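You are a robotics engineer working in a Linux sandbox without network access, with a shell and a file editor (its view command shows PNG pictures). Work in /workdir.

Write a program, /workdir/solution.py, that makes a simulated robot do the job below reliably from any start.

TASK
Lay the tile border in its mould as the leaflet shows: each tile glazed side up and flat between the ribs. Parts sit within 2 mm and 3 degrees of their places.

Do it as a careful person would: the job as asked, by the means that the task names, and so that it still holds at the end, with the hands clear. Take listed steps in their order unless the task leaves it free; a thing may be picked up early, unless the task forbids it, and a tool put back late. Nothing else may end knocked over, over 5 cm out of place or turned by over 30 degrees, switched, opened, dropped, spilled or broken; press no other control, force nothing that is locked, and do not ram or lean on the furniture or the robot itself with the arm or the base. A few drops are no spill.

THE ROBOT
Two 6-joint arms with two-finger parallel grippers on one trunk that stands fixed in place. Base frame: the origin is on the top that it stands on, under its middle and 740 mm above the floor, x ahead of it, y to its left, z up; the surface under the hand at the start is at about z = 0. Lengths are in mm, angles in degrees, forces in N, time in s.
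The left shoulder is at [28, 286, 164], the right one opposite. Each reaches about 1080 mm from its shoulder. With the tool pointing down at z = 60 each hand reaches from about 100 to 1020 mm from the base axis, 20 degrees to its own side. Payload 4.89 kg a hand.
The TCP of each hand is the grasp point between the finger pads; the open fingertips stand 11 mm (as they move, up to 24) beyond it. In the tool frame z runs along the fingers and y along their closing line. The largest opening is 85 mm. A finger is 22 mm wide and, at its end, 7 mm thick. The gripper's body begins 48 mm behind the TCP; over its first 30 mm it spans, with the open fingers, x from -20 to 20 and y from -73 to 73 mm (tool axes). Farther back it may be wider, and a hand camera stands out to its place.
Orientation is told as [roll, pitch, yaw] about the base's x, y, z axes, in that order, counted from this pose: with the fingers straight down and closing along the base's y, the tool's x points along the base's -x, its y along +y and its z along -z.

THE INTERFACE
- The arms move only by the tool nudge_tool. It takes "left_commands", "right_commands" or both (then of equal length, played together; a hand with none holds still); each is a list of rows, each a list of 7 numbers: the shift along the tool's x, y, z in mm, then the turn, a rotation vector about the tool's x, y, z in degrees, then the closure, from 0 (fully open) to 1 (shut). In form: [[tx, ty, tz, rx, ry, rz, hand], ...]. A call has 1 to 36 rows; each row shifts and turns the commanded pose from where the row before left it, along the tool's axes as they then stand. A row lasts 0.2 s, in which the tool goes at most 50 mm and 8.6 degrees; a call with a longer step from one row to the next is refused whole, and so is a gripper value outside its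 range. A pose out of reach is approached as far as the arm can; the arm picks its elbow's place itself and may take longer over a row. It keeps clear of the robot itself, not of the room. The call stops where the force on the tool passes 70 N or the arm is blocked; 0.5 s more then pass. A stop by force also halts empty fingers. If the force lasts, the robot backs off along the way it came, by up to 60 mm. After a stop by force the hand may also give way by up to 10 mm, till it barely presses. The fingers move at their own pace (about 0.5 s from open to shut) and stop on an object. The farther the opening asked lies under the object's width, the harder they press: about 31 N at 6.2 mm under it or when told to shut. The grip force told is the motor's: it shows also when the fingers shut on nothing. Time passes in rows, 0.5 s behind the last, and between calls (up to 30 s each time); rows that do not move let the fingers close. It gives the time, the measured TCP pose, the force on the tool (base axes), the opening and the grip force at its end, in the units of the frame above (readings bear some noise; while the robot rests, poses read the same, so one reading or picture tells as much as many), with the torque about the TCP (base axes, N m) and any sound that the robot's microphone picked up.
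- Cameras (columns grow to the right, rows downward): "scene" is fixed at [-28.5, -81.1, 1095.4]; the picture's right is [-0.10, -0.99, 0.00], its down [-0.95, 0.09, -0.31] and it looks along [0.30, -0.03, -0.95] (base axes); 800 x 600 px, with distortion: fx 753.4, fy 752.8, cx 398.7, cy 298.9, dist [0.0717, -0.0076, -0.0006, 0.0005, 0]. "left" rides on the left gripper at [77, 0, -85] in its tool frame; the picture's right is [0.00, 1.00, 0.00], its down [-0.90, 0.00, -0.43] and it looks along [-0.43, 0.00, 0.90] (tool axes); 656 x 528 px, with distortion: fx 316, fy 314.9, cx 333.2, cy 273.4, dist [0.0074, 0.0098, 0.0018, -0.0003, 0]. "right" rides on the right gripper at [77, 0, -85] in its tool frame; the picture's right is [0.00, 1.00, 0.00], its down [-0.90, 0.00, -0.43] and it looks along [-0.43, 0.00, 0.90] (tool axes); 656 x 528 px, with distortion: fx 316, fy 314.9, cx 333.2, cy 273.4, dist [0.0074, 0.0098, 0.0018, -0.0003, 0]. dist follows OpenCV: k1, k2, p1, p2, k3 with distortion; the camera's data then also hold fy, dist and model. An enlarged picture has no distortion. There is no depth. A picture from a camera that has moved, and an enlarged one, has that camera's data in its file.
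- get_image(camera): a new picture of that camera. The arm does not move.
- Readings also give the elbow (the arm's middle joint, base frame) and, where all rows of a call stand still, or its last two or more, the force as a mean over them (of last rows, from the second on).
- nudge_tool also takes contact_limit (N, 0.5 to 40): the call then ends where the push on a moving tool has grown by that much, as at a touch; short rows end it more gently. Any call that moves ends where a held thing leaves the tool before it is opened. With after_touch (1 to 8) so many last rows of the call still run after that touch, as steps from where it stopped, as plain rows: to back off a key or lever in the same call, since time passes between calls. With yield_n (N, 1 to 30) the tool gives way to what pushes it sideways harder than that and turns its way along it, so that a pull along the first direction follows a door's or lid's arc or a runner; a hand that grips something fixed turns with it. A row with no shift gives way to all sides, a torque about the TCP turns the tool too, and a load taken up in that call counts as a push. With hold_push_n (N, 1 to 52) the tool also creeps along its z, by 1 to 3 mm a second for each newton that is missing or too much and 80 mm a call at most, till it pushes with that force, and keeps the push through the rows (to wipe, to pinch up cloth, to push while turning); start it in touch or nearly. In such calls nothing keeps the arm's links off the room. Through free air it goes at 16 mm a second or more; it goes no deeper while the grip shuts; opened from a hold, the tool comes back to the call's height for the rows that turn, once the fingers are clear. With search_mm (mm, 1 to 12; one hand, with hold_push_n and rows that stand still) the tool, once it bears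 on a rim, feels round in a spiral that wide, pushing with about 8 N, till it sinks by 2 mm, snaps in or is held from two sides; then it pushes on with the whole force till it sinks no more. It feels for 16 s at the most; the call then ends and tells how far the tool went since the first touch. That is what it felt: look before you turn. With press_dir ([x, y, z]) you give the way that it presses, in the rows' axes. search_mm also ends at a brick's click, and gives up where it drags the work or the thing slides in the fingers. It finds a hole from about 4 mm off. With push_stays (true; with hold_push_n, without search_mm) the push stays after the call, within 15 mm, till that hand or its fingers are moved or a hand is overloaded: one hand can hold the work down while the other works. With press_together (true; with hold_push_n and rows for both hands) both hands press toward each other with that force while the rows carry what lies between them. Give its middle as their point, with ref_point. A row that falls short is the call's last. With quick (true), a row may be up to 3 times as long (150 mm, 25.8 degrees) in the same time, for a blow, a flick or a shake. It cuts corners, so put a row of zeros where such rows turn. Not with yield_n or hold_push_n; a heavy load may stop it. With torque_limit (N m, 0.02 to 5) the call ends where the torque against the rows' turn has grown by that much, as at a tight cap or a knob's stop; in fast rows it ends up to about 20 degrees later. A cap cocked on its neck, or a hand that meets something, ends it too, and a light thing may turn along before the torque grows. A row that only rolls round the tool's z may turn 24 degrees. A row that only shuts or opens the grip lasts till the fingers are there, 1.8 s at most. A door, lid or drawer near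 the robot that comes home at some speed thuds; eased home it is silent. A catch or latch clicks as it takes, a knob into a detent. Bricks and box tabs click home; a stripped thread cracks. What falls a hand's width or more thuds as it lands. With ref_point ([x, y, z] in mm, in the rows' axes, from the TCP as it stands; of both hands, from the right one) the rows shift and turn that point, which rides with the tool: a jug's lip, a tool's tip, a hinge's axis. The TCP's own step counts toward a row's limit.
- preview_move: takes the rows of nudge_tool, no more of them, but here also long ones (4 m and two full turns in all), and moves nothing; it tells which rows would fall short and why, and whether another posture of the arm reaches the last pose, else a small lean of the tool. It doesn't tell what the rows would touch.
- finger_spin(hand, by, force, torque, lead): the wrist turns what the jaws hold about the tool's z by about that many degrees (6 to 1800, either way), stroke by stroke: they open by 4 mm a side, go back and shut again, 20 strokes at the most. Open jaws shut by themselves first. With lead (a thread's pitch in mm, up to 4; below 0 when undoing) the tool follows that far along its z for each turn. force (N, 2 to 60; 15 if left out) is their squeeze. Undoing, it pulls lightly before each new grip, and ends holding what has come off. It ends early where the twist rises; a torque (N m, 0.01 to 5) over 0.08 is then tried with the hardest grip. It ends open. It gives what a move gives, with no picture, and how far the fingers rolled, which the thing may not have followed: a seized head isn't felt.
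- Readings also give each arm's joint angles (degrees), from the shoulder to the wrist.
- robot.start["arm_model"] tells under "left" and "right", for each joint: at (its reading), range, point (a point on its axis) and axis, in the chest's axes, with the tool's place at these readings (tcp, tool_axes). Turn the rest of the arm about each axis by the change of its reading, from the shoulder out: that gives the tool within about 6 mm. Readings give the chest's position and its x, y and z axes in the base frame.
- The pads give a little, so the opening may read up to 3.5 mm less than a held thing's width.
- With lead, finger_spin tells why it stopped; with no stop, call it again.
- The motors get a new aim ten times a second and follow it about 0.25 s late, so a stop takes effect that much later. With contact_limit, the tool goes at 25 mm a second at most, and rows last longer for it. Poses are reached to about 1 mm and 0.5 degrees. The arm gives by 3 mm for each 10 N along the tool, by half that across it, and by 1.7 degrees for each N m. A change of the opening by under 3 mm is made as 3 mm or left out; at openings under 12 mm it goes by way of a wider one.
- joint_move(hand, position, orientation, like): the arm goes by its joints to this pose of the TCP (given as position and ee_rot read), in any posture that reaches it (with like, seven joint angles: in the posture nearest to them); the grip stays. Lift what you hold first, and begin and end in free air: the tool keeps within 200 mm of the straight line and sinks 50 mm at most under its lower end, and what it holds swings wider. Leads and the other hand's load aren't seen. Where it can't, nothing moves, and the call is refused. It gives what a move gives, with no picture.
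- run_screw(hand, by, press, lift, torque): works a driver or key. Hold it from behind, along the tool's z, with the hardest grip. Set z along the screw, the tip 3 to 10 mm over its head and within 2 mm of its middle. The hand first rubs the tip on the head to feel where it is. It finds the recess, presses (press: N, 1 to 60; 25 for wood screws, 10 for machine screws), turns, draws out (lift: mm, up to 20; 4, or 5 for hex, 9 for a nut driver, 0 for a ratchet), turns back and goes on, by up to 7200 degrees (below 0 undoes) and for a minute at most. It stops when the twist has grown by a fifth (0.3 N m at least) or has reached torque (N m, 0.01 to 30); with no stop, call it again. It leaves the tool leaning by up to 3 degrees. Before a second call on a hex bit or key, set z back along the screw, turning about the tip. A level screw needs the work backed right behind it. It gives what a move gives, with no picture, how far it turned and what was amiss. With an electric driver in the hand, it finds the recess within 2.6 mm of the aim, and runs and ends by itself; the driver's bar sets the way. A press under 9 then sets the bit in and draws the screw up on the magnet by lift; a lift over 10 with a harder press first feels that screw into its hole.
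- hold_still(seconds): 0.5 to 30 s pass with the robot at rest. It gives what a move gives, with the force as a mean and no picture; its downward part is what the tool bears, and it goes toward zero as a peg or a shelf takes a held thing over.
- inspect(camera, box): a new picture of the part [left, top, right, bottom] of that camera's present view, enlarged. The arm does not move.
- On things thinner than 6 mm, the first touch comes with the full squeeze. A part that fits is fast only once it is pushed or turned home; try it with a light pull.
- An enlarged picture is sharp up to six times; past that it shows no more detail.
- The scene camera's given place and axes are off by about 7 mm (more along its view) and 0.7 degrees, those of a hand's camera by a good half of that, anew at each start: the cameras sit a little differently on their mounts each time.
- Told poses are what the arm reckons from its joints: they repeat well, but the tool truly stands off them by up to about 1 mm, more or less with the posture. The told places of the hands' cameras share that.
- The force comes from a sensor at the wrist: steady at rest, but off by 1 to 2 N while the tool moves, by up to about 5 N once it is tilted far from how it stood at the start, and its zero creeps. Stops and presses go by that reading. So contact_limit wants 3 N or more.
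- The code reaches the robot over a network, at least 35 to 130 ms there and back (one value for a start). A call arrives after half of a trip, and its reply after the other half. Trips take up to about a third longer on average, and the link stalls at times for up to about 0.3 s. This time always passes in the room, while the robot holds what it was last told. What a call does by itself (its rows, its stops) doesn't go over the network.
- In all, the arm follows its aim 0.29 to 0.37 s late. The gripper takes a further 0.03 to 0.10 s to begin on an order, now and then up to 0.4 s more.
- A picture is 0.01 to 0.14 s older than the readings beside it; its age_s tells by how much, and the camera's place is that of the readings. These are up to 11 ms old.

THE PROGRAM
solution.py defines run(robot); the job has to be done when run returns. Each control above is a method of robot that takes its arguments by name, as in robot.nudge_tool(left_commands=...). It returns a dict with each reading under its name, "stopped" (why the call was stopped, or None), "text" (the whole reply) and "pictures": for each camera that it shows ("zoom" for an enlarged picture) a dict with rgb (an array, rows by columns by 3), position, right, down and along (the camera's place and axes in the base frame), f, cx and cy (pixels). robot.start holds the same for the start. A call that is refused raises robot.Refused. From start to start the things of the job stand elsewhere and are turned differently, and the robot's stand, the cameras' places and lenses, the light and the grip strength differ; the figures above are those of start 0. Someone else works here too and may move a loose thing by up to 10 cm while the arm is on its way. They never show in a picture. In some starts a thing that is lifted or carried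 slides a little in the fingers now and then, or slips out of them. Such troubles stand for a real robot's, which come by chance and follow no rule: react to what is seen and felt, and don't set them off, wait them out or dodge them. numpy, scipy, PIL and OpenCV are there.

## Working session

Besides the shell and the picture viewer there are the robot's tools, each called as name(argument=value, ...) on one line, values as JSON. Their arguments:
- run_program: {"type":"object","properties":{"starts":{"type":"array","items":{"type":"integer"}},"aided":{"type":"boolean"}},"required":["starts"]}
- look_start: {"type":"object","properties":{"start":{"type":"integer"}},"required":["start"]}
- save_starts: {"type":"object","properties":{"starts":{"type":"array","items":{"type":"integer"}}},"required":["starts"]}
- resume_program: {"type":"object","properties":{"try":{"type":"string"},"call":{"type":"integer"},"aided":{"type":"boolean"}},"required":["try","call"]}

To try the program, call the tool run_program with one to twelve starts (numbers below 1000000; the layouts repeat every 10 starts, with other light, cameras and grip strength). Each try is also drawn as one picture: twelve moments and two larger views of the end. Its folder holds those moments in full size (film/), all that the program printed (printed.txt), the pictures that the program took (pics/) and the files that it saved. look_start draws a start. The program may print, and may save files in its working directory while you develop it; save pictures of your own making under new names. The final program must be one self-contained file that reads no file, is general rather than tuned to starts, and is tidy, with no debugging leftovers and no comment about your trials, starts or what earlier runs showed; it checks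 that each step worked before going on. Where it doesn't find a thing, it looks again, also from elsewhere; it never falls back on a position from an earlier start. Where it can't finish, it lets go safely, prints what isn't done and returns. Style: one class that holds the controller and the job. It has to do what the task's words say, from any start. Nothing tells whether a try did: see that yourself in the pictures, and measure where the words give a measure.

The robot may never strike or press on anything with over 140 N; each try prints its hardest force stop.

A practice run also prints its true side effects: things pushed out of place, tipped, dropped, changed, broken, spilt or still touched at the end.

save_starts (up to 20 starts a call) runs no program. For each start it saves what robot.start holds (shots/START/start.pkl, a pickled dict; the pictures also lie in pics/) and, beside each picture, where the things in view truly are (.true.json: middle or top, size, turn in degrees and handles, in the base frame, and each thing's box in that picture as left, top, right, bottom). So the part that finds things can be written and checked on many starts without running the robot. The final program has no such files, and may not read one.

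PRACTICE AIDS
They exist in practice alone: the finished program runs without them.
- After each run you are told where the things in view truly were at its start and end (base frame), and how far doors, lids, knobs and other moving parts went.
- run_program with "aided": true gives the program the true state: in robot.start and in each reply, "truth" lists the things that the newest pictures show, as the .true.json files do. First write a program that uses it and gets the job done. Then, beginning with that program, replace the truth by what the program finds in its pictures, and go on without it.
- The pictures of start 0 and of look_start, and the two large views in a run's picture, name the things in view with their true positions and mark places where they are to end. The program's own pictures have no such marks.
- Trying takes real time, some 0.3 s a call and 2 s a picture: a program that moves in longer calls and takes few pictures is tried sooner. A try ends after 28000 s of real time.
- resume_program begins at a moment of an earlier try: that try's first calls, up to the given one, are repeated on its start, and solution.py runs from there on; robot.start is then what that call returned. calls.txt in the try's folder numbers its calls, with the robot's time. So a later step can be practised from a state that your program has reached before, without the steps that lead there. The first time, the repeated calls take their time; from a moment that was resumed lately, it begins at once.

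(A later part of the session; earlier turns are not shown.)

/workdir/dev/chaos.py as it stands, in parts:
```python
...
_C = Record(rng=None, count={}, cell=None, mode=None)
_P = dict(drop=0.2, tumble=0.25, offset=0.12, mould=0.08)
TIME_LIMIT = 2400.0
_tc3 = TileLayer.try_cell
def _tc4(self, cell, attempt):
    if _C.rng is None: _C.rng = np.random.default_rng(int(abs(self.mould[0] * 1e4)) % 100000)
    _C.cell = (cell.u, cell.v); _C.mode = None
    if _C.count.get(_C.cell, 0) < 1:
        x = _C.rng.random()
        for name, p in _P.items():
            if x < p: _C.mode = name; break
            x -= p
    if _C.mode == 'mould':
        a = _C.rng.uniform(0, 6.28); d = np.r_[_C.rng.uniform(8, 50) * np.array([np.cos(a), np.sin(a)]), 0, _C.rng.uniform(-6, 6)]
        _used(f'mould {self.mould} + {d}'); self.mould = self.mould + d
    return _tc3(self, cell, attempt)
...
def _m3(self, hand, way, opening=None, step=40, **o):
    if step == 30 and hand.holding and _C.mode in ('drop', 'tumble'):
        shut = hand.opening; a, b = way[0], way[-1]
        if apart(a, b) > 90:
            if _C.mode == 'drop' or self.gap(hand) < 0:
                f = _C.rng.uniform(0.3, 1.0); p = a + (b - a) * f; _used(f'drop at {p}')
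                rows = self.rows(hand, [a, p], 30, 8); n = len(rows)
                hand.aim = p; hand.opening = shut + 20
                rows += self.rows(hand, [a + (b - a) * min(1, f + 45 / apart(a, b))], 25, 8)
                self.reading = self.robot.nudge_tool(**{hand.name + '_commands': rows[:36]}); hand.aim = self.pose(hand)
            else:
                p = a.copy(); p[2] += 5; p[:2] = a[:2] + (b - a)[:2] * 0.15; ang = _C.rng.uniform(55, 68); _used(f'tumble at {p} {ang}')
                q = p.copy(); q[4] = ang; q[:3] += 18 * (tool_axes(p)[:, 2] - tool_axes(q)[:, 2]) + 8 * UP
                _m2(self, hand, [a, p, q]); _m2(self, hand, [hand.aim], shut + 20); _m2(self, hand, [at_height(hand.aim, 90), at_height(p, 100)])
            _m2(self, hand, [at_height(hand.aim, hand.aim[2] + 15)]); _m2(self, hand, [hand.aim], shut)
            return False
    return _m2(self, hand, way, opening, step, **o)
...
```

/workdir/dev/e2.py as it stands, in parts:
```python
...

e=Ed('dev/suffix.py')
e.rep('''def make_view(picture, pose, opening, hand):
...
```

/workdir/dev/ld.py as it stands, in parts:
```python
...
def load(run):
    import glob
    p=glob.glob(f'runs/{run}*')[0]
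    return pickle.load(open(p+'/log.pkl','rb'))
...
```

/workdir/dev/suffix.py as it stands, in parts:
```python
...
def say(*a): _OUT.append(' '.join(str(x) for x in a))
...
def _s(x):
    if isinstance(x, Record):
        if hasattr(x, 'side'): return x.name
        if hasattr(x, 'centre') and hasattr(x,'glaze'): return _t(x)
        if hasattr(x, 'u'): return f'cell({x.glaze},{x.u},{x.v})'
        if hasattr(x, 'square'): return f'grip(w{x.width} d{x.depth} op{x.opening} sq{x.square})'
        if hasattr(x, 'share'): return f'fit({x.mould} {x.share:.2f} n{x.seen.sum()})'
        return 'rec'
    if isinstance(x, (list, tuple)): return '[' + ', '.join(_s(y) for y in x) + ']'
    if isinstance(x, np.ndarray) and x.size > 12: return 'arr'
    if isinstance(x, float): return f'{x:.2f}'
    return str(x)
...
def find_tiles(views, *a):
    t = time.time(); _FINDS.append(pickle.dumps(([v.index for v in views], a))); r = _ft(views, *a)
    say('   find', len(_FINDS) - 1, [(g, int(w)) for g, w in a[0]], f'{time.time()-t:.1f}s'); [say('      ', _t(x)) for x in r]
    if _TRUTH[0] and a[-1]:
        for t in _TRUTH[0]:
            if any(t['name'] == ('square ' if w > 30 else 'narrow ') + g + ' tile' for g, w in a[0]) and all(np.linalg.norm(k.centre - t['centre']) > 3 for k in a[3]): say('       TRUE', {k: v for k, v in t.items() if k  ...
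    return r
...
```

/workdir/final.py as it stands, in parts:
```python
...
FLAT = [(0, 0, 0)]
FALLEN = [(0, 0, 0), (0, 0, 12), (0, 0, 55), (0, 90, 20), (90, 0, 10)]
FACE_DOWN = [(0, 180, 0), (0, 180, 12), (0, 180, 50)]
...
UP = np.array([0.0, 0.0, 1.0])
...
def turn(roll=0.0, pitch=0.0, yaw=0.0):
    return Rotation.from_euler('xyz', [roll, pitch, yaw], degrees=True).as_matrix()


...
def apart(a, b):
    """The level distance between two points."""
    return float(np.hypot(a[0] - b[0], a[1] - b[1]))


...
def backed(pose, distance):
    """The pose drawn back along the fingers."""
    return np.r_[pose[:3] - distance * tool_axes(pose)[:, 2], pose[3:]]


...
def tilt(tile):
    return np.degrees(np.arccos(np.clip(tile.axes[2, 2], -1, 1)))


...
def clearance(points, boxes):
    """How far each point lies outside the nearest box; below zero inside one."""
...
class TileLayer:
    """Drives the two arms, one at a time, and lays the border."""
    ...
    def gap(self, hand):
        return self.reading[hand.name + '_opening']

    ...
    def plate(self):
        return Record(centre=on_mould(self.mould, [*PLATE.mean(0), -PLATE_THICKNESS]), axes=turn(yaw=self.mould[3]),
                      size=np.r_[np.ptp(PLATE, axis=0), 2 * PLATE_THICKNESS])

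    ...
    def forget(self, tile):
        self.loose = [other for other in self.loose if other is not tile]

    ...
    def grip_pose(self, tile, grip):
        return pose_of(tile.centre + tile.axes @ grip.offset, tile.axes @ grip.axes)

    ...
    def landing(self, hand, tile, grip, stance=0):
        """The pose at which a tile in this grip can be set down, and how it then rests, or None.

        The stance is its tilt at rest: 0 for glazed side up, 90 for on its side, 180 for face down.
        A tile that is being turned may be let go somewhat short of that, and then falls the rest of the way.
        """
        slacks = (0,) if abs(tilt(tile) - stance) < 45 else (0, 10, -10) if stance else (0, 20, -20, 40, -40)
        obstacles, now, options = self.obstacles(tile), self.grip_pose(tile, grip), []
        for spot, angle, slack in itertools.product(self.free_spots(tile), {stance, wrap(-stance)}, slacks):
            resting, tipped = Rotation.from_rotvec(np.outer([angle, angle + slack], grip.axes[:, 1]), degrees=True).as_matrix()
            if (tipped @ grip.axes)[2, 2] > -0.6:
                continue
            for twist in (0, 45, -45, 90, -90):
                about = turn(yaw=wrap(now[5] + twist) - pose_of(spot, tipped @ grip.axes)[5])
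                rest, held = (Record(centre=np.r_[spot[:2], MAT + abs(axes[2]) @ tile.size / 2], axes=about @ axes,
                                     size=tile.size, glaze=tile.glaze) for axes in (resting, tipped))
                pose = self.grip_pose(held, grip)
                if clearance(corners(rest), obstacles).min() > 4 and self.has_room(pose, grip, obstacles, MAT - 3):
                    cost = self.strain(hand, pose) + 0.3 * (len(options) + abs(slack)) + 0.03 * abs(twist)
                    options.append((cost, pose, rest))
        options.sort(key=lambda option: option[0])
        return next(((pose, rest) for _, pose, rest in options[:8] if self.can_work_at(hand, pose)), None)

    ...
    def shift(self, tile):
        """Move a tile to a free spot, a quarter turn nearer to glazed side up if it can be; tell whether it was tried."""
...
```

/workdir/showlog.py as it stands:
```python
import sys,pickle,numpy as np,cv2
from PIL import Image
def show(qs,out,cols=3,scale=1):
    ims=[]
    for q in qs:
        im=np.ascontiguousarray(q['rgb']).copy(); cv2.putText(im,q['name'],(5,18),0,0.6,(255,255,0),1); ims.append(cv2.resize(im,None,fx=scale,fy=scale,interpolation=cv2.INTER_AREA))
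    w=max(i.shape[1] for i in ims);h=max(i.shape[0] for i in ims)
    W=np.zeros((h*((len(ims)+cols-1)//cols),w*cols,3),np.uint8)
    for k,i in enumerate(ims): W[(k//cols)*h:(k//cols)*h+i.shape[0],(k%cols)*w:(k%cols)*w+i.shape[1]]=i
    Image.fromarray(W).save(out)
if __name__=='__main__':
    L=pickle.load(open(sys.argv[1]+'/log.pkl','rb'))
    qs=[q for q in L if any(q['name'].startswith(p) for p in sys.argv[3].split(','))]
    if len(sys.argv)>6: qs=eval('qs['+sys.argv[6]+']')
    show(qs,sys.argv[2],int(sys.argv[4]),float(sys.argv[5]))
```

View /workdir/my/a.png

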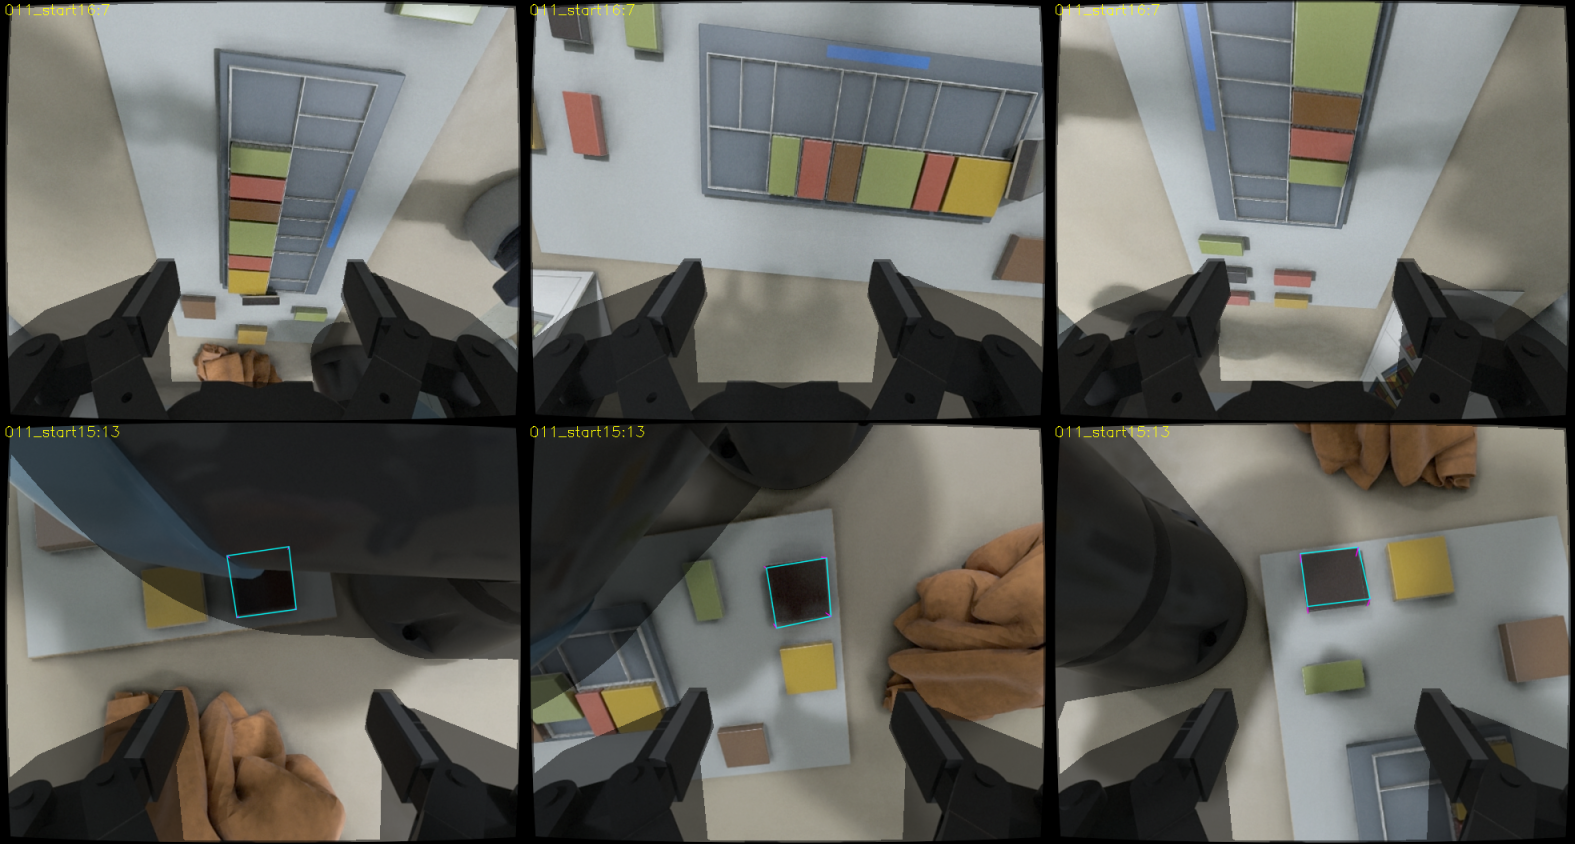

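```bash
cd /workdir && python - <<'EOF'
s=open('dev/chaos.py').read()
s=s.replace("_P = dict(drop=0.2, tumble=0.25, offset=0.12, mould=0.08)\nTIME_LIMIT = 2400.0","_P = dict(edge=0.6, tumble=0.15, offset=0.04, mould=0.03)\nTIME_LIMIT = 1900.0")
s=s.replace("_C.mode in ('drop', 'tumble'):","_C.mode in ('drop', 'tumble', 'edge'):")
s=s.replace("""        if apart(a, b) > 90:
            if _C.mode == 'drop' or self.gap(hand) < 0:
                f = _C.rng.uniform(0.3, 1.0); p""","""        fs = np.linspace(0, 1, 200); inside = clearance((a + (b - a) * fs[:, None])[:, :3] * (1 - UP) + 15 * UP, [self.plate()]) < 0
        if apart(a, b) > 70 and abs(a[3:5]).max() < 3 and (_C.mode != 'edge' or inside.any() and not inside[0]):
            if _C.mode != 'tumble':
                f = _C.rng.uniform(0.3, 1.0) if _C.mode == 'drop' else min(1, fs[inside.argmax()] + _C.rng.uniform(8, 24) / apart(a, b)); p""")
s=s.replace("if _C.count.get(_C.cell, 0) < 1:","if _C.count.get(_C.cell, 0) < 1 and self.reading['time_s'] < 1200:")
s=s.replace("    if _C.mode == 'mould':","    if _C.mode == 'edge' and cell.size[0] > 30: _C.mode = None\n    if _C.mode == 'mould':")
open('dev/chaos.py','w').write(s)
s=open('dev/suffix.py').read()
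s=s.replace("if _TRUTH[0] and a[-1]:","if _TRUTH[0] and a[-1] is FALLEN:").replace("say('   find', len(_FINDS) - 1,","say('   find', len(_FINDS) - 1, 'down' * (a[-1] is FACE_DOWN),")
s=s.replace("    if isinstance(x, (list, tuple)): return","    if x is FLAT or x is FALLEN or x is FACE_DOWN: return ''\n    if isinstance(x, (list, tuple)): return")
open('dev/suffix.py','w').write(s)
EOF
cat > dev/a11.py <<'EOF'
# offline planning check of shift on face-down tiles, with a mock reach test
from ld import *
import glob
S=pickle.load(open('runs/011_start17/states.pkl','rb')); st=pickle.loads(S[230])
T=TileLayer.__new__(TileLayer); vars(T).update(st); T.reachable=lambda hand,way: apart(backed(way[-1],260),hand.base)>240
for h in T.hands: h.at_limit=False
for c,yaw,w in (((328,-203,15),79,23),((253,178,15),94,23),((253,-140,15),90,23),((200,290,15),10,49),((300,350,15),114,49)):
    tile=Record(centre=np.array(c,float),axes=turn(0,180,yaw),size=np.array([w,49,12.]),glaze='red')
    keep=[t for t in T.loose if apart(t.centre,tile.centre)>(45 if w<30 else 62)]; old=T.loose; T.loose=keep+[tile]
    T.use=lambda h:None
    def pick(hand,tile,grip): print('   pick',hand.name,T.grip_pose(tile,grip),grip.width,grip.depth,grip.opening); return 1
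    def sd(hand,tile,grip,pose,rest): print('   down',pose,rest.centre,round(tilt(rest))); T.forget(tile); T.loose.append(rest)
    T.pick=pick; T.set_down=sd
    print(c)
    for _ in range(4):
        t=time.time(); tile=T.loose[-1]
        if tilt(tile)<5: break
        r=T.shift(tile); print('  ',r,round(time.time()-t,1),'s')
        if not r: break
    T.loose=old
EOF
python dev/a11.py; cat final.py dev/suffix.py dev/chaos.py > solution.py && python -c "import solution"
```

```text
(328, -203, 15)
   pick right [ 329.16 -197.01   34.17    0.     35.     79.  ] 49.0 2 66.0
   down [ 340.86 -174.48   30.7    -0.    -45.     79.  ] [ 344.26 -156.99   20.5 ] 90
   True 0.3 s
   pick right [ 345.15 -152.37   38.08    0.     15.     79.  ] 49.0 3 66.0
   down [ 342.26 -167.24   35.9     0.    -35.     79.  ] [ 344.26 -156.99   15.  ] 0
   True 0.1 s
(253, 178, 15)
   pick left [253.43 171.92  34.17  -0.   -35.    94.  ] 49.0 2 66.0
   down [279.95 229.1   30.7    0.    45.    49.  ] [268.26 215.65  20.5 ] 90
   True 0.6 s
   pick left [268.26 215.65  38.7    0.     0.    49.  ] 49.0 3 66.0
   down [277.4  226.17  32.69   0.    50.    49.  ] [268.26 215.65  15.  ] 0
   True 0.1 s
(253, -140, 15)
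   pick right [ 253.   -133.9    34.17    0.     35.     90.  ] 49.0 2 66.0
   down [ 355.27 -119.32   30.7     0.    -45.     90.  ] [ 355.27 -101.5    20.5 ] 90
   True 0.6 s
   pick right [355.27 -96.79  38.08  -0.    15.    90.  ] 49.0 3 66.0
   down [ 355.27 -111.94   35.9     0.    -35.     90.  ] [ 355.27 -101.5    15.  ] 0
   True 0.1 s
(200, 290, 15)
   pick left [201.06 283.99  34.17   0.   -35.   100.  ] 49.0 2 66.0
   down [365.56 163.68  43.5   -0.    45.   100.  ] [368.65 146.13  33.5 ] 90
   True 0.2 s
   pick left [368.65 146.13  51.7    0.     0.   100.  ] 49.0 3 66.0
   down [366.23 159.86  41.04  -0.    50.   100.  ] [368.65 146.13  15.  ] 0
   True 0.1 s
(300, 350, 15)
   pick left [302.48 344.43  34.17   0.   -35.   114.  ] 49.0 2 66.0
   down [375.04 162.77  43.5    0.    45.    69.  ] [368.65 146.13  33.5 ] 90
   True 0.3 s
   pick left [368.65 146.13  51.7    0.     0.    69.  ] 49.0 3 66.0
   down [373.65 159.15  41.04  -0.    50.    69.  ] [368.65 146.13  15.  ] 0
   True 0.1 s
```

```bash
cd /workdir && sed -i 's/(0, 10, -10) if stance else/(0, 5, -5, 10, -10) if stance else/' final.py && python dev/a11.py | grep -v True | head -12; cat final.py dev/suffix.py dev/chaos.py > solution.py && python -c "import solution"
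```

```text
(328, -203, 15)
   pick right [ 329.16 -197.01   34.17    0.     35.     79.  ] 49.0 2 66.0
   down [ 340.86 -174.48   30.7    -0.    -45.     79.  ] [ 344.26 -156.99   20.5 ] 90
   pick right [ 345.15 -152.37   38.08    0.     15.     79.  ] 49.0 3 66.0
   down [ 342.26 -167.24   35.9     0.    -35.     79.  ] [ 344.26 -156.99   15.  ] 0
(253, 178, 15)
   pick left [253.43 171.92  34.17  -0.   -35.    94.  ] 49.0 2 66.0
   down [279.95 229.1   30.7    0.    45.    49.  ] [268.26 215.65  20.5 ] 90
   pick left [268.26 215.65  38.7    0.     0.    49.  ] 49.0 3 66.0
   down [277.4  226.17  32.69   0.    50.    49.  ] [268.26 215.65  15.  ] 0
(253, -140, 15)
   pick right [ 253.   -133.9    34.17    0.     35.     90.  ] 49.0 2 66.0
```

run_program(starts=[4,6,8,15], aided=true)

```text
start 4: the program ran to its end; ended at 1226 s after 944 calls; force stops 0; side effects: none; picture: runs/012_start4/film.png
truly, at the start (base frame, mm): mosaic mould middle [239.0, 14.0, 16.0], turned -91.0 degrees; square yellow tile middle [346.0, 287.0, 15.0], turned -91.0 degrees; narrow red tile middle [251.0, -221.0, 15.0], turned -91.0 degrees; square green tile middle [255.0, 201.0, 15.0], turned -40.0 degrees; narrow brown tile middle [337.0, -168.0, 15.0], turned -91.0 degrees; narrow red tile middle [165.0, -274.0, 15.0], turned -91.0 degrees; narrow green tile middle [167.0, -164.0, 15.0], turned -91.0 degrees; square black tile middle [176.0, 290.0, 15.0], turned -91.0 degrees; narrow green tile middle [174.0, 210.0, 15.0], turned -91.0 degrees; square brown tile middle [344.0, 207.0, 15.0], turned -91.0 degrees; narrow red tile middle [335.0, -278.0, 15.0], turned -91.0 degrees; narrow black tile middle [166.0, -219.0, 15.0], turned -91.0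 degrees; narrow green tile middle [252.0, -166.0, 15.0], turned -91.0 degrees; square yellow tile middle [261.0, 289.0, 15.0], turned -91.0 degrees; narrow red tile middle [346.0, -223.0, 15.0], turned -132.0 degrees; narrow yellow tile middle [250.0, -276.0, 15.0], turned -91.0 degrees
truly, at the end (base frame, mm): mosaic mould middle [239.0, 14.0, 16.0], turned -91.0 degrees; square yellow tile middle [273.0, 118.0, 25.0], turned -92.0 degrees; narrow red tile middle [221.0, 53.0, 25.0], turned -91.0 degrees; square green tile middle [272.0, 39.0, 25.0], turned -1.0 degrees; narrow brown tile middle [271.0, 1.0, 25.0], turned -91.0 degrees; narrow red tile middle [217.0, -76.0, 25.0], turned 89.0 degrees; narrow green tile middle [221.0, 132.0, 25.0], turned -90.0 degrees; square black tile middle [269.0, -90.0, 25.0], turned -91.0 degrees; narrow green tile middle [219.0, 2.0, 25.0], turned -92.0 degrees; square brown tile middle [221.0, 92.0, 25.0], turned -91.0 degrees; narrow red tile middle [270.0, -25.0, 25.0], turned -91.0 degrees; narrow black tile middle [220.0, 28.0, 25.0], turned 89.0 degrees; narrow green tile middle [270.0, -52.0, 25.0], turned -91.0 degrees; square yellow tile middle [219.0, -37.0, 25.0], turned -91.0 degrees; narrow red tile middle [273.0, 79.0, 25.0], turned -91.0 degrees; narrow yellow tile middle [217.0, -102.0, 25.0], turned -91.0 degrees
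scans 14 seats 16 shifts 16 lost 9 real 2525 cpu 119

start 6: the program ran to its end; ended at 955 s after 719 calls; force stops 0; side effects: none; picture: runs/012_start6/film.png
truly, at the start (base frame, mm): mosaic mould middle [253.0, 20.0, 16.0], turned -90.0 degrees; square yellow tile middle [354.0, 295.0, 15.0], turned -90.0 degrees; narrow red tile middle [268.0, -215.0, 15.0], turned -90.0 degrees; square green tile middle [253.0, 213.0, 15.0], turned -84.0 degrees; narrow brown tile middle [353.0, -160.0, 15.0], turned -90.0 degrees; narrow red tile middle [183.0, -269.0, 15.0], turned -90.0 degrees; narrow green tile middle [183.0, -159.0, 15.0], turned -90.0 degrees; square black tile middle [197.0, 300.0, 15.0], turned 153.0 degrees; narrow green tile middle [184.0, 216.0, 15.0], turned -90.0 degrees; square brown tile middle [354.0, 215.0, 15.0], turned -90.0 degrees; narrow red tile middle [353.0, -270.0, 15.0], turned -90.0 degrees; narrow black tile middle [183.0, -214.0, 15.0], turned -90.0 degrees; narrow green tile middle [268.0, -160.0, 15.0], turned -90.0 degrees; square yellow tile middle [269.0, 295.0, 15.0], turned -90.0 degrees; narrow red tile middle [353.0, -215.0, 15.0], turned -90.0 degrees; narrow yellow tile middle [268.0, -270.0, 15.0], turned -90.0 degrees
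truly, at the end (base frame, mm): mosaic mould middle [253.0, 21.0, 16.0], turned -90.0 degrees; square yellow tile middle [285.0, 125.0, 25.0], turned -90.0 degrees; narrow red tile middle [233.0, 60.0, 25.0], turned -90.0 degrees; square green tile middle [285.0, 47.0, 25.0], turned -90.0 degrees; narrow brown tile middle [285.0, 7.0, 25.0], turned 90.0 degrees; narrow red tile middle [233.0, -70.0, 25.0], turned 90.0 degrees; narrow green tile middle [233.0, 138.0, 25.0], turned -90.0 degrees; square black tile middle [285.0, -84.0, 25.0], turned 180.0 degrees; narrow green tile middle [233.0, 7.0, 25.0], turned -90.0 degrees; square brown tile middle [233.0, 99.0, 25.0], turned -90.0 degrees; narrow red tile middle [285.0, -18.0, 25.0], turned -90.0 degrees; narrow black tile middle [233.0, 34.0, 25.0], turned -89.0 degrees; narrow green tile middle [284.0, -44.0, 25.0], turned 90.0 degrees; square yellow tile middle [233.0, -31.0, 25.0], turned -90.0 degrees; narrow red tile middle [285.0, 85.0, 25.0], turned -90.0 degrees; narrow yellow tile middle [232.0, -97.0, 25.0], turned -90.0 degrees
scans 11 seats 15 shifts 10 lost 9 real 1921 cpu 110

start 8: the program ran to its end; ended at 837 s after 652 calls; force stops 0; side effects: none; picture: runs/012_start8/film.png
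truly, at the start (base frame, mm): mosaic mould middle [247.0, 19.0, 16.0], turned -93.0 degrees; square yellow tile middle [361.0, 288.0, 15.0], turned -93.0 degrees; narrow red tile middle [252.0, -217.0, 15.0], turned -93.0 degrees; square green tile middle [272.0, 213.0, 15.0], turned -93.0 degrees; narrow brown tile middle [339.0, -166.0, 15.0], turned -93.0 degrees; narrow red tile middle [164.0, -268.0, 15.0], turned -93.0 degrees; narrow green tile middle [169.0, -158.0, 15.0], turned -93.0 degrees; square black tile middle [179.0, 312.0, 15.0], turned 34.0 degrees; narrow green tile middle [187.0, 217.0, 15.0], turned -93.0 degrees; square brown tile middle [357.0, 208.0, 15.0], turned -93.0 degrees; narrow red tile middle [334.0, -276.0, 15.0], turned -93.0 degrees; narrow black tile middle [167.0, -213.0, 15.0], turned -93.0 degrees; narrow green tile middle [254.0, -162.0, 15.0], turned -93.0 degrees; square yellow tile middle [276.0, 293.0, 15.0], turned -93.0 degrees; narrow red tile middle [336.0, -221.0, 15.0], turned -93.0 degrees; narrow yellow tile middle [249.0, -272.0, 15.0], turned -93.0 degrees
truly, at the end (base frame, mm): mosaic mould middle [247.0, 19.0, 16.0], turned -93.0 degrees; narrow red tile middle [229.0, 58.0, 25.0], turned -93.0 degrees; square green tile middle [281.0, 43.0, 25.0], turned -93.0 degrees; narrow brown tile middle [279.0, 4.0, 25.0], turned -93.0 degrees; narrow red tile middle [223.0, -72.0, 25.0], turned -92.0 degrees; square black tile middle [274.0, -86.0, 25.0], turned 87.0 degrees; narrow green tile middle [226.0, 7.0, 25.0], turned -93.0 degrees; square brown tile middle [231.0, 98.0, 25.0], turned -93.0 degrees; narrow red tile middle [277.0, -21.0, 25.0], turned -92.0 degrees; narrow black tile middle [228.0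, 33.0, 25.0], turned -92.0 degrees; narrow green tile middle [275.0, -47.0, 25.0], turned -93.0 degrees; square yellow tile middle [225.0, -32.0, 25.0], turned -93.0 degrees; narrow red tile middle [282.0, 83.0, 25.0], turned -93.0 degrees; narrow yellow tile middle [222.0, -98.0, 25.0], turned -93.0 degrees; leaflet middle [536.0, -384.0, 133.0], turned -89.0 degrees; orange t-shirt middle [286.0, 473.0, 31.0], its own corners (two of the hem, then the upper outer ends) [[254.0, 462.0, 9.0], [280.0, 455.0, 1.0], [344.0, 387.0, 1.0], [259.0, 573.0, 2.0]], the middle of its top edge [330.0, 490.0, 2.0], 22% lying open
scans 9 seats 16 shifts 7 lost 6 real 1697 cpu 78

start 15: the program ran to its end; ended at 1252 s after 951 calls; force stops 0; side effects: none; picture: runs/012_start15/film.png
truly, at the start (base frame, mm): mosaic mould middle [256.0, 125.0, 16.0], turned -93.0 degrees; square yellow tile middle [362.0, 386.0, 15.0], turned 41.0 degrees; narrow red tile middle [258.0, -110.0, 15.0], turned -93.0 degrees; square green tile middle [283.0, 319.0, 15.0], turned -93.0 degrees; narrow brown tile middle [346.0, -60.0, 15.0], turned -93.0 degrees; narrow red tile middle [170.0, -160.0, 15.0], turned -93.0 degrees; narrow green tile middle [176.0, -50.0, 15.0], turned -93.0 degrees; narrow green tile middle [198.0, 324.0, 15.0], turned -93.0 degrees; square brown tile middle [368.0, 314.0, 15.0], turned -93.0 degrees; narrow red tile middle [340.0, -170.0, 15.0], turned -93.0 degrees; narrow black tile middle [173.0, -105.0, 15.0], turned -93.0 degrees; narrow green tile middle [261.0, -55.0, 15.0], turned -93.0 degrees; square yellow tile middle [288.0, 399.0, 15.0], turned -93.0 degrees; narrow red tile middle [343.0, -115.0, 15.0], turned -93.0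 degrees; narrow yellow tile middle [255.0, -165.0, 15.0], turned -93.0 degrees; leaflet middle [544.0, -257.0, 133.0], turned -91.0 degrees
truly, at the end (base frame, mm): mosaic mould middle [256.0, 126.0, 16.0], turned -93.0 degrees; square yellow tile middle [294.0, 227.0, 25.0], turned 86.0 degrees; narrow red tile middle [239.0, 166.0, 25.0], turned -93.0 degrees; square green tile middle [289.0, 150.0, 25.0], turned -93.0 degrees; narrow brown tile middle [287.0, 111.0, 25.0], turned -93.0 degrees; narrow red tile middle [230.0, 36.0, 25.0], turned -92.0 degrees; narrow green tile middle [243.0, 244.0, 25.0], turned 87.0 degrees; square black tile middle [281.0, 20.0, 25.0], turned -4.0 degrees; narrow green tile middle [235.0, 114.0, 25.0], turned -93.0 degrees; square brown tile middle [240.0, 204.0, 25.0], turned -93.0 degrees; narrow red tile middle [286.0, 85.0, 25.0], turned 87.0 degrees; narrow black tile middle [237.0, 140.0, 25.0], turned 87.0 degrees; narrow green tile middle [284.0, 59.0, 25.0], turned -93.0 degrees; square yellow tile middle [233.0, 75.0, 25.0], turned -3.0 degrees; narrow red tile middle [291.0, 189.0, 25.0], turned -93.0 degrees; narrow yellow tile middle [229.0, 10.0, 25.0], turned -93.0 degrees
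scans 12 seats 15 shifts 19 lost 10 real 2501 cpu 103
```

```bash
cd /workdir; for s in 4 6 8 15; do echo == $s; grep -v -E '^   (mv|pic|mould|fit)' runs/012_start$s/trace.txt | grep -E 'CHAOS|TRUE|^> (shift|refind)|^< (shift False|see_held None)|^   find.*down' | cut -c1-135 | awk '/TRUE/{ $0="      TRUE "$4" "$5" "$7$8$9" yaw "$11" tilt "$13} {print}'; done
```

```text
== 4
!!! CHAOS tumble at [ 334.  -178.4   67.3    0.1   -0.1   48. ] 57.02121201254031
      TRUE red tile', [312.0,-204.0,21.0], yaw -108.0, tilt 90,
> shift red23 [ 311.8 -204.3   19.5] yaw -112.9 tilt 89.5 e0.61 c0.89 t 163.2
!!! CHAOS offset [ 3.9  2.3 -0. ]
      TRUE green tile', [275.0,40.0,27.0], yaw 0.0, tilt 5,
!!! CHAOS tumble at [ 326.1 -143.8   66.9    0.    -0.1   88.8] 62.4266066308517
      TRUE brown tile', [326.0,-153.0,15.0], yaw -91.0, tilt 0,
!!! CHAOS drop at [ 292.7 -116.    62.5    0.    -0.    88.8]
      TRUE red tile', [295.0,-147.0,21.0], yaw -85.0, tilt 90,
> shift red23 [ 294.8 -147.5   19.4] yaw -91.9 tilt 94.5 e0.56 c0.91 t 375.9
!!! CHAOS drop at [ 260.5 -107.4   62.7    0.     0.    88.3]
      TRUE green tile', [261.0,-111.0,29.0], yaw -93.0, tilt 0,
!!! CHAOS mould [244.8  13.6  19.  -91.3] + [-41.7  -3.5   0.    0.4]
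> shift black49 [174.3 290.5  15. ] yaw -1.2 tilt 0.0 e0.46 c0.64 t 484.4
> refind_mould left t 523.8
< see_held None
< see_held None
!!! CHAOS drop at [ 236.5 -100.5   62.3   -0.     0.1   88.8]
      TRUE red tile', [232.0,-106.0,34.0], yaw -92.0, tilt 13,
> shift black23 [ 166.5 -220.1   15. ] yaw -91.2 tilt 0.0 e0.55 c0.88 t 714.4
!!! CHAOS drop at [ 220.1 -106.1   61.7    0.    -0.    89.4]
      TRUE black tile', [216.0,-107.0,27.0], yaw -95.0, tilt 12,
> shift black23 [ 216.1 -107.    24.5] yaw 85.3 tilt 3.8 e0.52 c0.82 t 752.4
> shift green23 [174.8 209.9  15. ] yaw 88.9 tilt 0.0 e0.59 c0.83 t 810.2
!!! CHAOS drop at [241.7 137.   62.3   0.   -0.   89. ]
      TRUE green tile', [232.0,180.0,15.0], yaw 112.0, tilt 180,
   find 10 down [('green', 23)] 3.9s
> shift green23 [232.4 179.3  15. ] yaw -68.5 tilt 180.0 e0.48 c0.91 t 850.5
> refind green23 [232.4 179.3  15. ] yaw -68.5 tilt 180.0 e0.48 c0.91 t 863.1
      TRUE green tile', [232.0,180.0,15.0], yaw 112.0, tilt 180,
   find 12 down [('green', 23)] 3.2s
> shift green23 [232.1 179.3  15. ] yaw -67.9 tilt 180.0 e0.50 c0.93 t 873.5
> refind green23 [232.1 179.3  15. ] yaw -67.9 tilt 180.0 e0.50 c0.93 t 885.3
      TRUE green tile', [232.0,180.0,15.0], yaw 112.0, tilt 180,
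   find 14 down [('green', 23)] 3.2s
> shift green23 [232.1 179.5  15. ] yaw -68.0 tilt 180.0 e0.48 c0.93 t 896.2
> shift green23 [254.  207.3  20.5] yaw -113.0 tilt 90.0 t 924.1
> shift yellow49 [261.6 288.   15. ] yaw 88.8 tilt 0.0 e0.71 c0.95 t 967.4
> shift red23 [ 164.3 -274.8   15. ] yaw -91.4 tilt 0.0 e0.64 c0.97 t 1011.1
!!! CHAOS drop at [ 218.  -111.1   62.2    0.    -0.    88.6]
      TRUE red tile', [218.0,-150.0,15.0], yaw 92.0, tilt 180,
   find 16 down [('red', 23)] 3.6s
> shift red23 [ 217.3 -150.5   15. ] yaw -88.1 tilt 180.0 e0.50 c0.92 t 1051.4
> shift red23 [ 213.7 -175.9   20.5] yaw -43.1 tilt 90.0 t 1077.0
> shift yellow23 [ 249.7 -276.6   15. ] yaw 88.8 tilt 0.0 e0.70 c0.98 t 1122.1
!!! CHAOS drop at [ 216.2 -103.4   62.1    0.     0.    88.8]
      TRUE yellow tile', [223.0,-135.0,21.0], yaw -95.0, tilt 90,
> shift yellow23 [ 222.4 -135.6   19.8] yaw -97.8 tilt 89.5 e0.67 c0.88 t 1161.3
== 6
!!! CHAOS tumble at [342.8 268.8  67.2   0.   -0.2  89.9] 64.8452396398359
      TRUE yellow tile', [345.0,254.0,23.0], yaw -90.0, tilt 19,
!!! CHAOS drop at [315.2 -51.5  62.3  -0.   -0.   89.9]
      TRUE red tile', [323.0,-64.0,24.0], yaw -89.0, tilt 24,
!!! CHAOS drop at [308.9 -54.4  62.8  -0.   -0.   89.8]
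      TRUE brown tile', [318.0,-67.0,26.0], yaw -89.0, tilt 27,
> shift brown23 [317.2 -68.   24. ] yaw 92.0 tilt 28.8 e0.55 c0.84 t 271.2
!!! CHAOS drop at [304.8 -94.9  62.5  -0.    0.   90. ]
      TRUE red tile', [307.0,-100.0,29.0], yaw -90.0, tilt 0,
!!! CHAOS drop at [276.7 -94.8  61.8   0.1   0.1  89.9]
      TRUE green tile', [277.0,-97.0,27.0], yaw -88.0, tilt 6,
> shift green23 [276.1 -97.4  26.3] yaw -88.2 tilt 5.0 e0.65 c0.97 t 393.6
> shift black49 [199.8 297.5  15. ] yaw -27.1 tilt 0.0 e0.45 c0.70 t 445.3
> shift black49 [196.2 299.4  15. ] yaw -27.3 tilt 0.0 e0.45 c0.70 t 448.7
!!! CHAOS offset [-1.4 -3.  -0. ]
!!! CHAOS offset [-1.4  2.1 -0. ]
> shift black23 [ 183.1 -215.1   15. ] yaw -90.4 tilt 0.0 e0.53 c0.84 t 586.7
!!! CHAOS drop at [216.7 -95.7  62.3   0.   -0.2  89.1]
      TRUE black tile', [218.0,-127.0,20.0], yaw -92.0, tilt 36,
> shift black23 [ 217.3 -128.7   18.7] yaw 87.1 tilt 40.5 e0.49 c0.79 t 621.9
> shift green23 [183.7 215.3  15. ] yaw -90.2 tilt 0.0 e0.61 c0.85 t 685.0
!!! CHAOS drop at [252.5 135.2  62.4   0.1   0.   89.9]
      TRUE green tile', [254.0,141.0,37.0], yaw -91.0, tilt 0,
> shift yellow49 [269.3 294.9  15. ] yaw 90.2 tilt 0.0 e0.72 c0.98 t 751.6
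> shift red23 [ 182.4 -269.8   15. ] yaw 90.3 tilt 0.0 e0.65 c0.98 t 792.9
!!! CHAOS drop at [ 231.4 -104.7   62.9   -0.     0.    90. ]
      TRUE red tile', [232.0,-107.0,29.0], yaw -90.0, tilt 13,
> shift red23 [ 231.6 -107.9   27.6] yaw -89.3 tilt 10.4 e0.67 c0.99 t 830.7
!!! CHAOS tumble at [ 261.9 -244.1   67.4    0.    -0.1   90.1] 58.52954325579432
      TRUE yellow tile', [264.0,-253.0,15.0], yaw -90.0, tilt 0,
== 8
!!! CHAOS drop at [301.8 -64.3  62.6  -0.   -0.1  87.2]
      TRUE brown tile', [310.0,-74.0,25.0], yaw -93.0, tilt 27,
!!! CHAOS drop at [ 294.4 -104.3   62.4    0.     0.    87.2]
      TRUE red tile', [296.0,-111.0,29.0], yaw -93.0, tilt 0,
!!! CHAOS drop at [265.7 -99.7  62.7  -0.   -0.   87.1]
      TRUE green tile', [265.0,-106.0,29.0], yaw -90.0, tilt 0,
> shift black49 [179.2 310.5  15. ] yaw -55.9 tilt 0.0 e0.52 c0.66 t 341.5
!!! CHAOS drop at [181.9 -97.4  62.4   0.2  -0.1  87.2]
      TRUE green tile', [174.0,-106.0,25.0], yaw -90.0, tilt 26,
> shift black23 [ 166.7 -213.9   15. ] yaw 87.1 tilt 0.0 e0.53 c0.79 t 494.1
> shift green23 [187.3 215.3  15. ] yaw 87.2 tilt 0.0 e0.62 c0.91 t 532.7
!!! CHAOS offset [-4.6  1.3 -0. ]
      TRUE green tile', [222.0,7.0,27.0], yaw -94.0, tilt 5,
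> shift yellow49 [276.3 291.1  15. ] yaw 87.7 tilt 0.0 e0.74 c0.98 t 627.4
> shift red23 [ 163.6 -268.7   15. ] yaw 87.3 tilt 0.0 e0.63 c0.95 t 668.7
!!! CHAOS drop at [ 223.8 -109.    62.2    0.     0.    87.3]
      TRUE red tile', [224.0,-140.0,21.0], yaw -86.0, tilt 90,
> shift red23 [ 223.7 -142.6   19.1] yaw -92.2 tilt 87.6 e0.62 c0.84 t 706.5
> shift yellow23 [ 248.8 -273.4   15. ] yaw 86.8 tilt 0.0 e0.70 c0.96 t 753.1
!!! CHAOS tumble at [ 271.7 -217.8   67.1    0.1   -0.1   86.8] 59.536699355986514
      TRUE yellow tile', [272.0,-226.0,15.0], yaw -93.0, tilt 0,
== 15
!!! CHAOS tumble at [335.4 -69.9  67.2   0.2  -0.2  86.5] 66.0335244468913
      TRUE red tile', [342.0,-66.0,33.0], yaw -93.0, tilt 90,
> shift red23 [341.9 -65.8  31.2] yaw 96.5 tilt 95.0 e0.62 c0.94 t 166.2
> shift red23 [347.7 -14.6  15. ] yaw 96.5 tilt 0.0 t 193.2
> shift red23 [349.  -21.1  15. ] yaw 96.3 tilt 0.0 t 199.1
> shift green49 [283.3 318.5  15. ] yaw -3.6 tilt 0.0 e0.62 c0.97 t 246.4
!!! CHAOS tumble at [337.1 -34.9  67.2   0.2  -0.1  86.6] 64.25353486149203
      TRUE brown tile', [336.0,-46.0,15.0], yaw -93.0, tilt 0,
!!! CHAOS drop at [303.3  -0.4  61.9  -0.1  -0.1  86.5]
      TRUE red tile', [314.0,-13.0,26.0], yaw -84.0, tilt 27,
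> shift red23 [314.3 -12.6  24.6] yaw -82.3 tilt 27.5 e0.62 c0.97 t 380.2
!!! CHAOS drop at [271.7  -2.5  62.2   0.    0.   87.1]
      TRUE green tile', [268.0,-46.0,15.0], yaw 84.0, tilt 180,
   find 6 down [('green', 23)] 2.7s
> shift green23 [267.6 -45.5  15. ] yaw 85.1 tilt 180.0 e0.51 c0.92 t 457.5
> shift green23 [328.4 -69.6  20.5] yaw -4.9 tilt 90.0 t 487.0
> shift black49 [202.4 403.   15. ] yaw -3.1 tilt 0.0 e0.47 c0.72 t 538.1
!!! CHAOS drop at [190.6  12.   62.5   0.    0.   86.8]
      TRUE green tile', [182.0,4.0,25.0], yaw -93.0, tilt 28,
> shift green23 [181.6   3.8  24.6] yaw 86.5 tilt 28.2 e0.63 c0.74 t 611.6
!!! CHAOS tumble at [348.5 297.   67.   -0.1  -0.1  86.7] 61.9333615514348
      TRUE brown tile', [349.0,282.0,15.0], yaw -96.0, tilt 0,
!!! CHAOS drop at [249.4  11.2  62.4   0.1  -0.   86.6]
      TRUE red tile', [245.0,-42.0,15.0], yaw 82.0, tilt 180,
   find 10 down [('red', 23)] 2.5s
> shift red23 [245.4 -41.8  15. ] yaw 82.1 tilt 180.0 e0.52 c0.95 t 759.4
> shift red23 [272.1 -74.3  20.5] yaw -7.9 tilt 90.0 t 789.3
!!! CHAOS drop at [200.5   0.3  61.9  -0.1  -0.   86.4]
      TRUE black tile', [189.0,-48.0,15.0], yaw 76.0, tilt 180,
   find 12 down [('black', 23)] 2.9s
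> shift black23 [189.5 -47.8  15. ] yaw 75.8 tilt 180.0 e0.49 c0.98 t 860.3
> shift black23 [184.7 -61.2  20.5] yaw 165.8 tilt 90.0 t 890.7
> shift green23 [198.1 323.5  15. ] yaw 86.8 tilt 0.0 e0.58 c0.94 t 946.3
!!! CHAOS drop at [293.  240.1  62.1   0.   -0.   86.7]
      TRUE green tile', [300.0,285.0,15.0], yaw 86.0, tilt 180,
   find 14 down [('green', 23)] 3.9s
> shift green23 [300.1 284.4  15. ] yaw 86.3 tilt 180.0 e0.52 c0.90 t 988.7
> shift green23 [326.9 315.1  20.5] yaw 86.3 tilt 90.0 t 1017.3
> shift yellow49 [288.3 397.9  15. ] yaw -3.4 tilt 0.0 e0.72 c0.92 t 1061.6
!!! CHAOS drop at [222.6   9.4  62.7   0.    0.   86.7]
      TRUE red tile', [216.0,-43.0,15.0], yaw 88.0, tilt 180,
   find 16 down [('red', 23)] 3.4s
> shift red23 [215.5 -43.2  15. ] yaw 87.7 tilt 180.0 e0.52 c0.95 t 1135.6
> shift red23 [264.6 -65.9  20.5] yaw -2.3 tilt 90.0 t 1166.6
```

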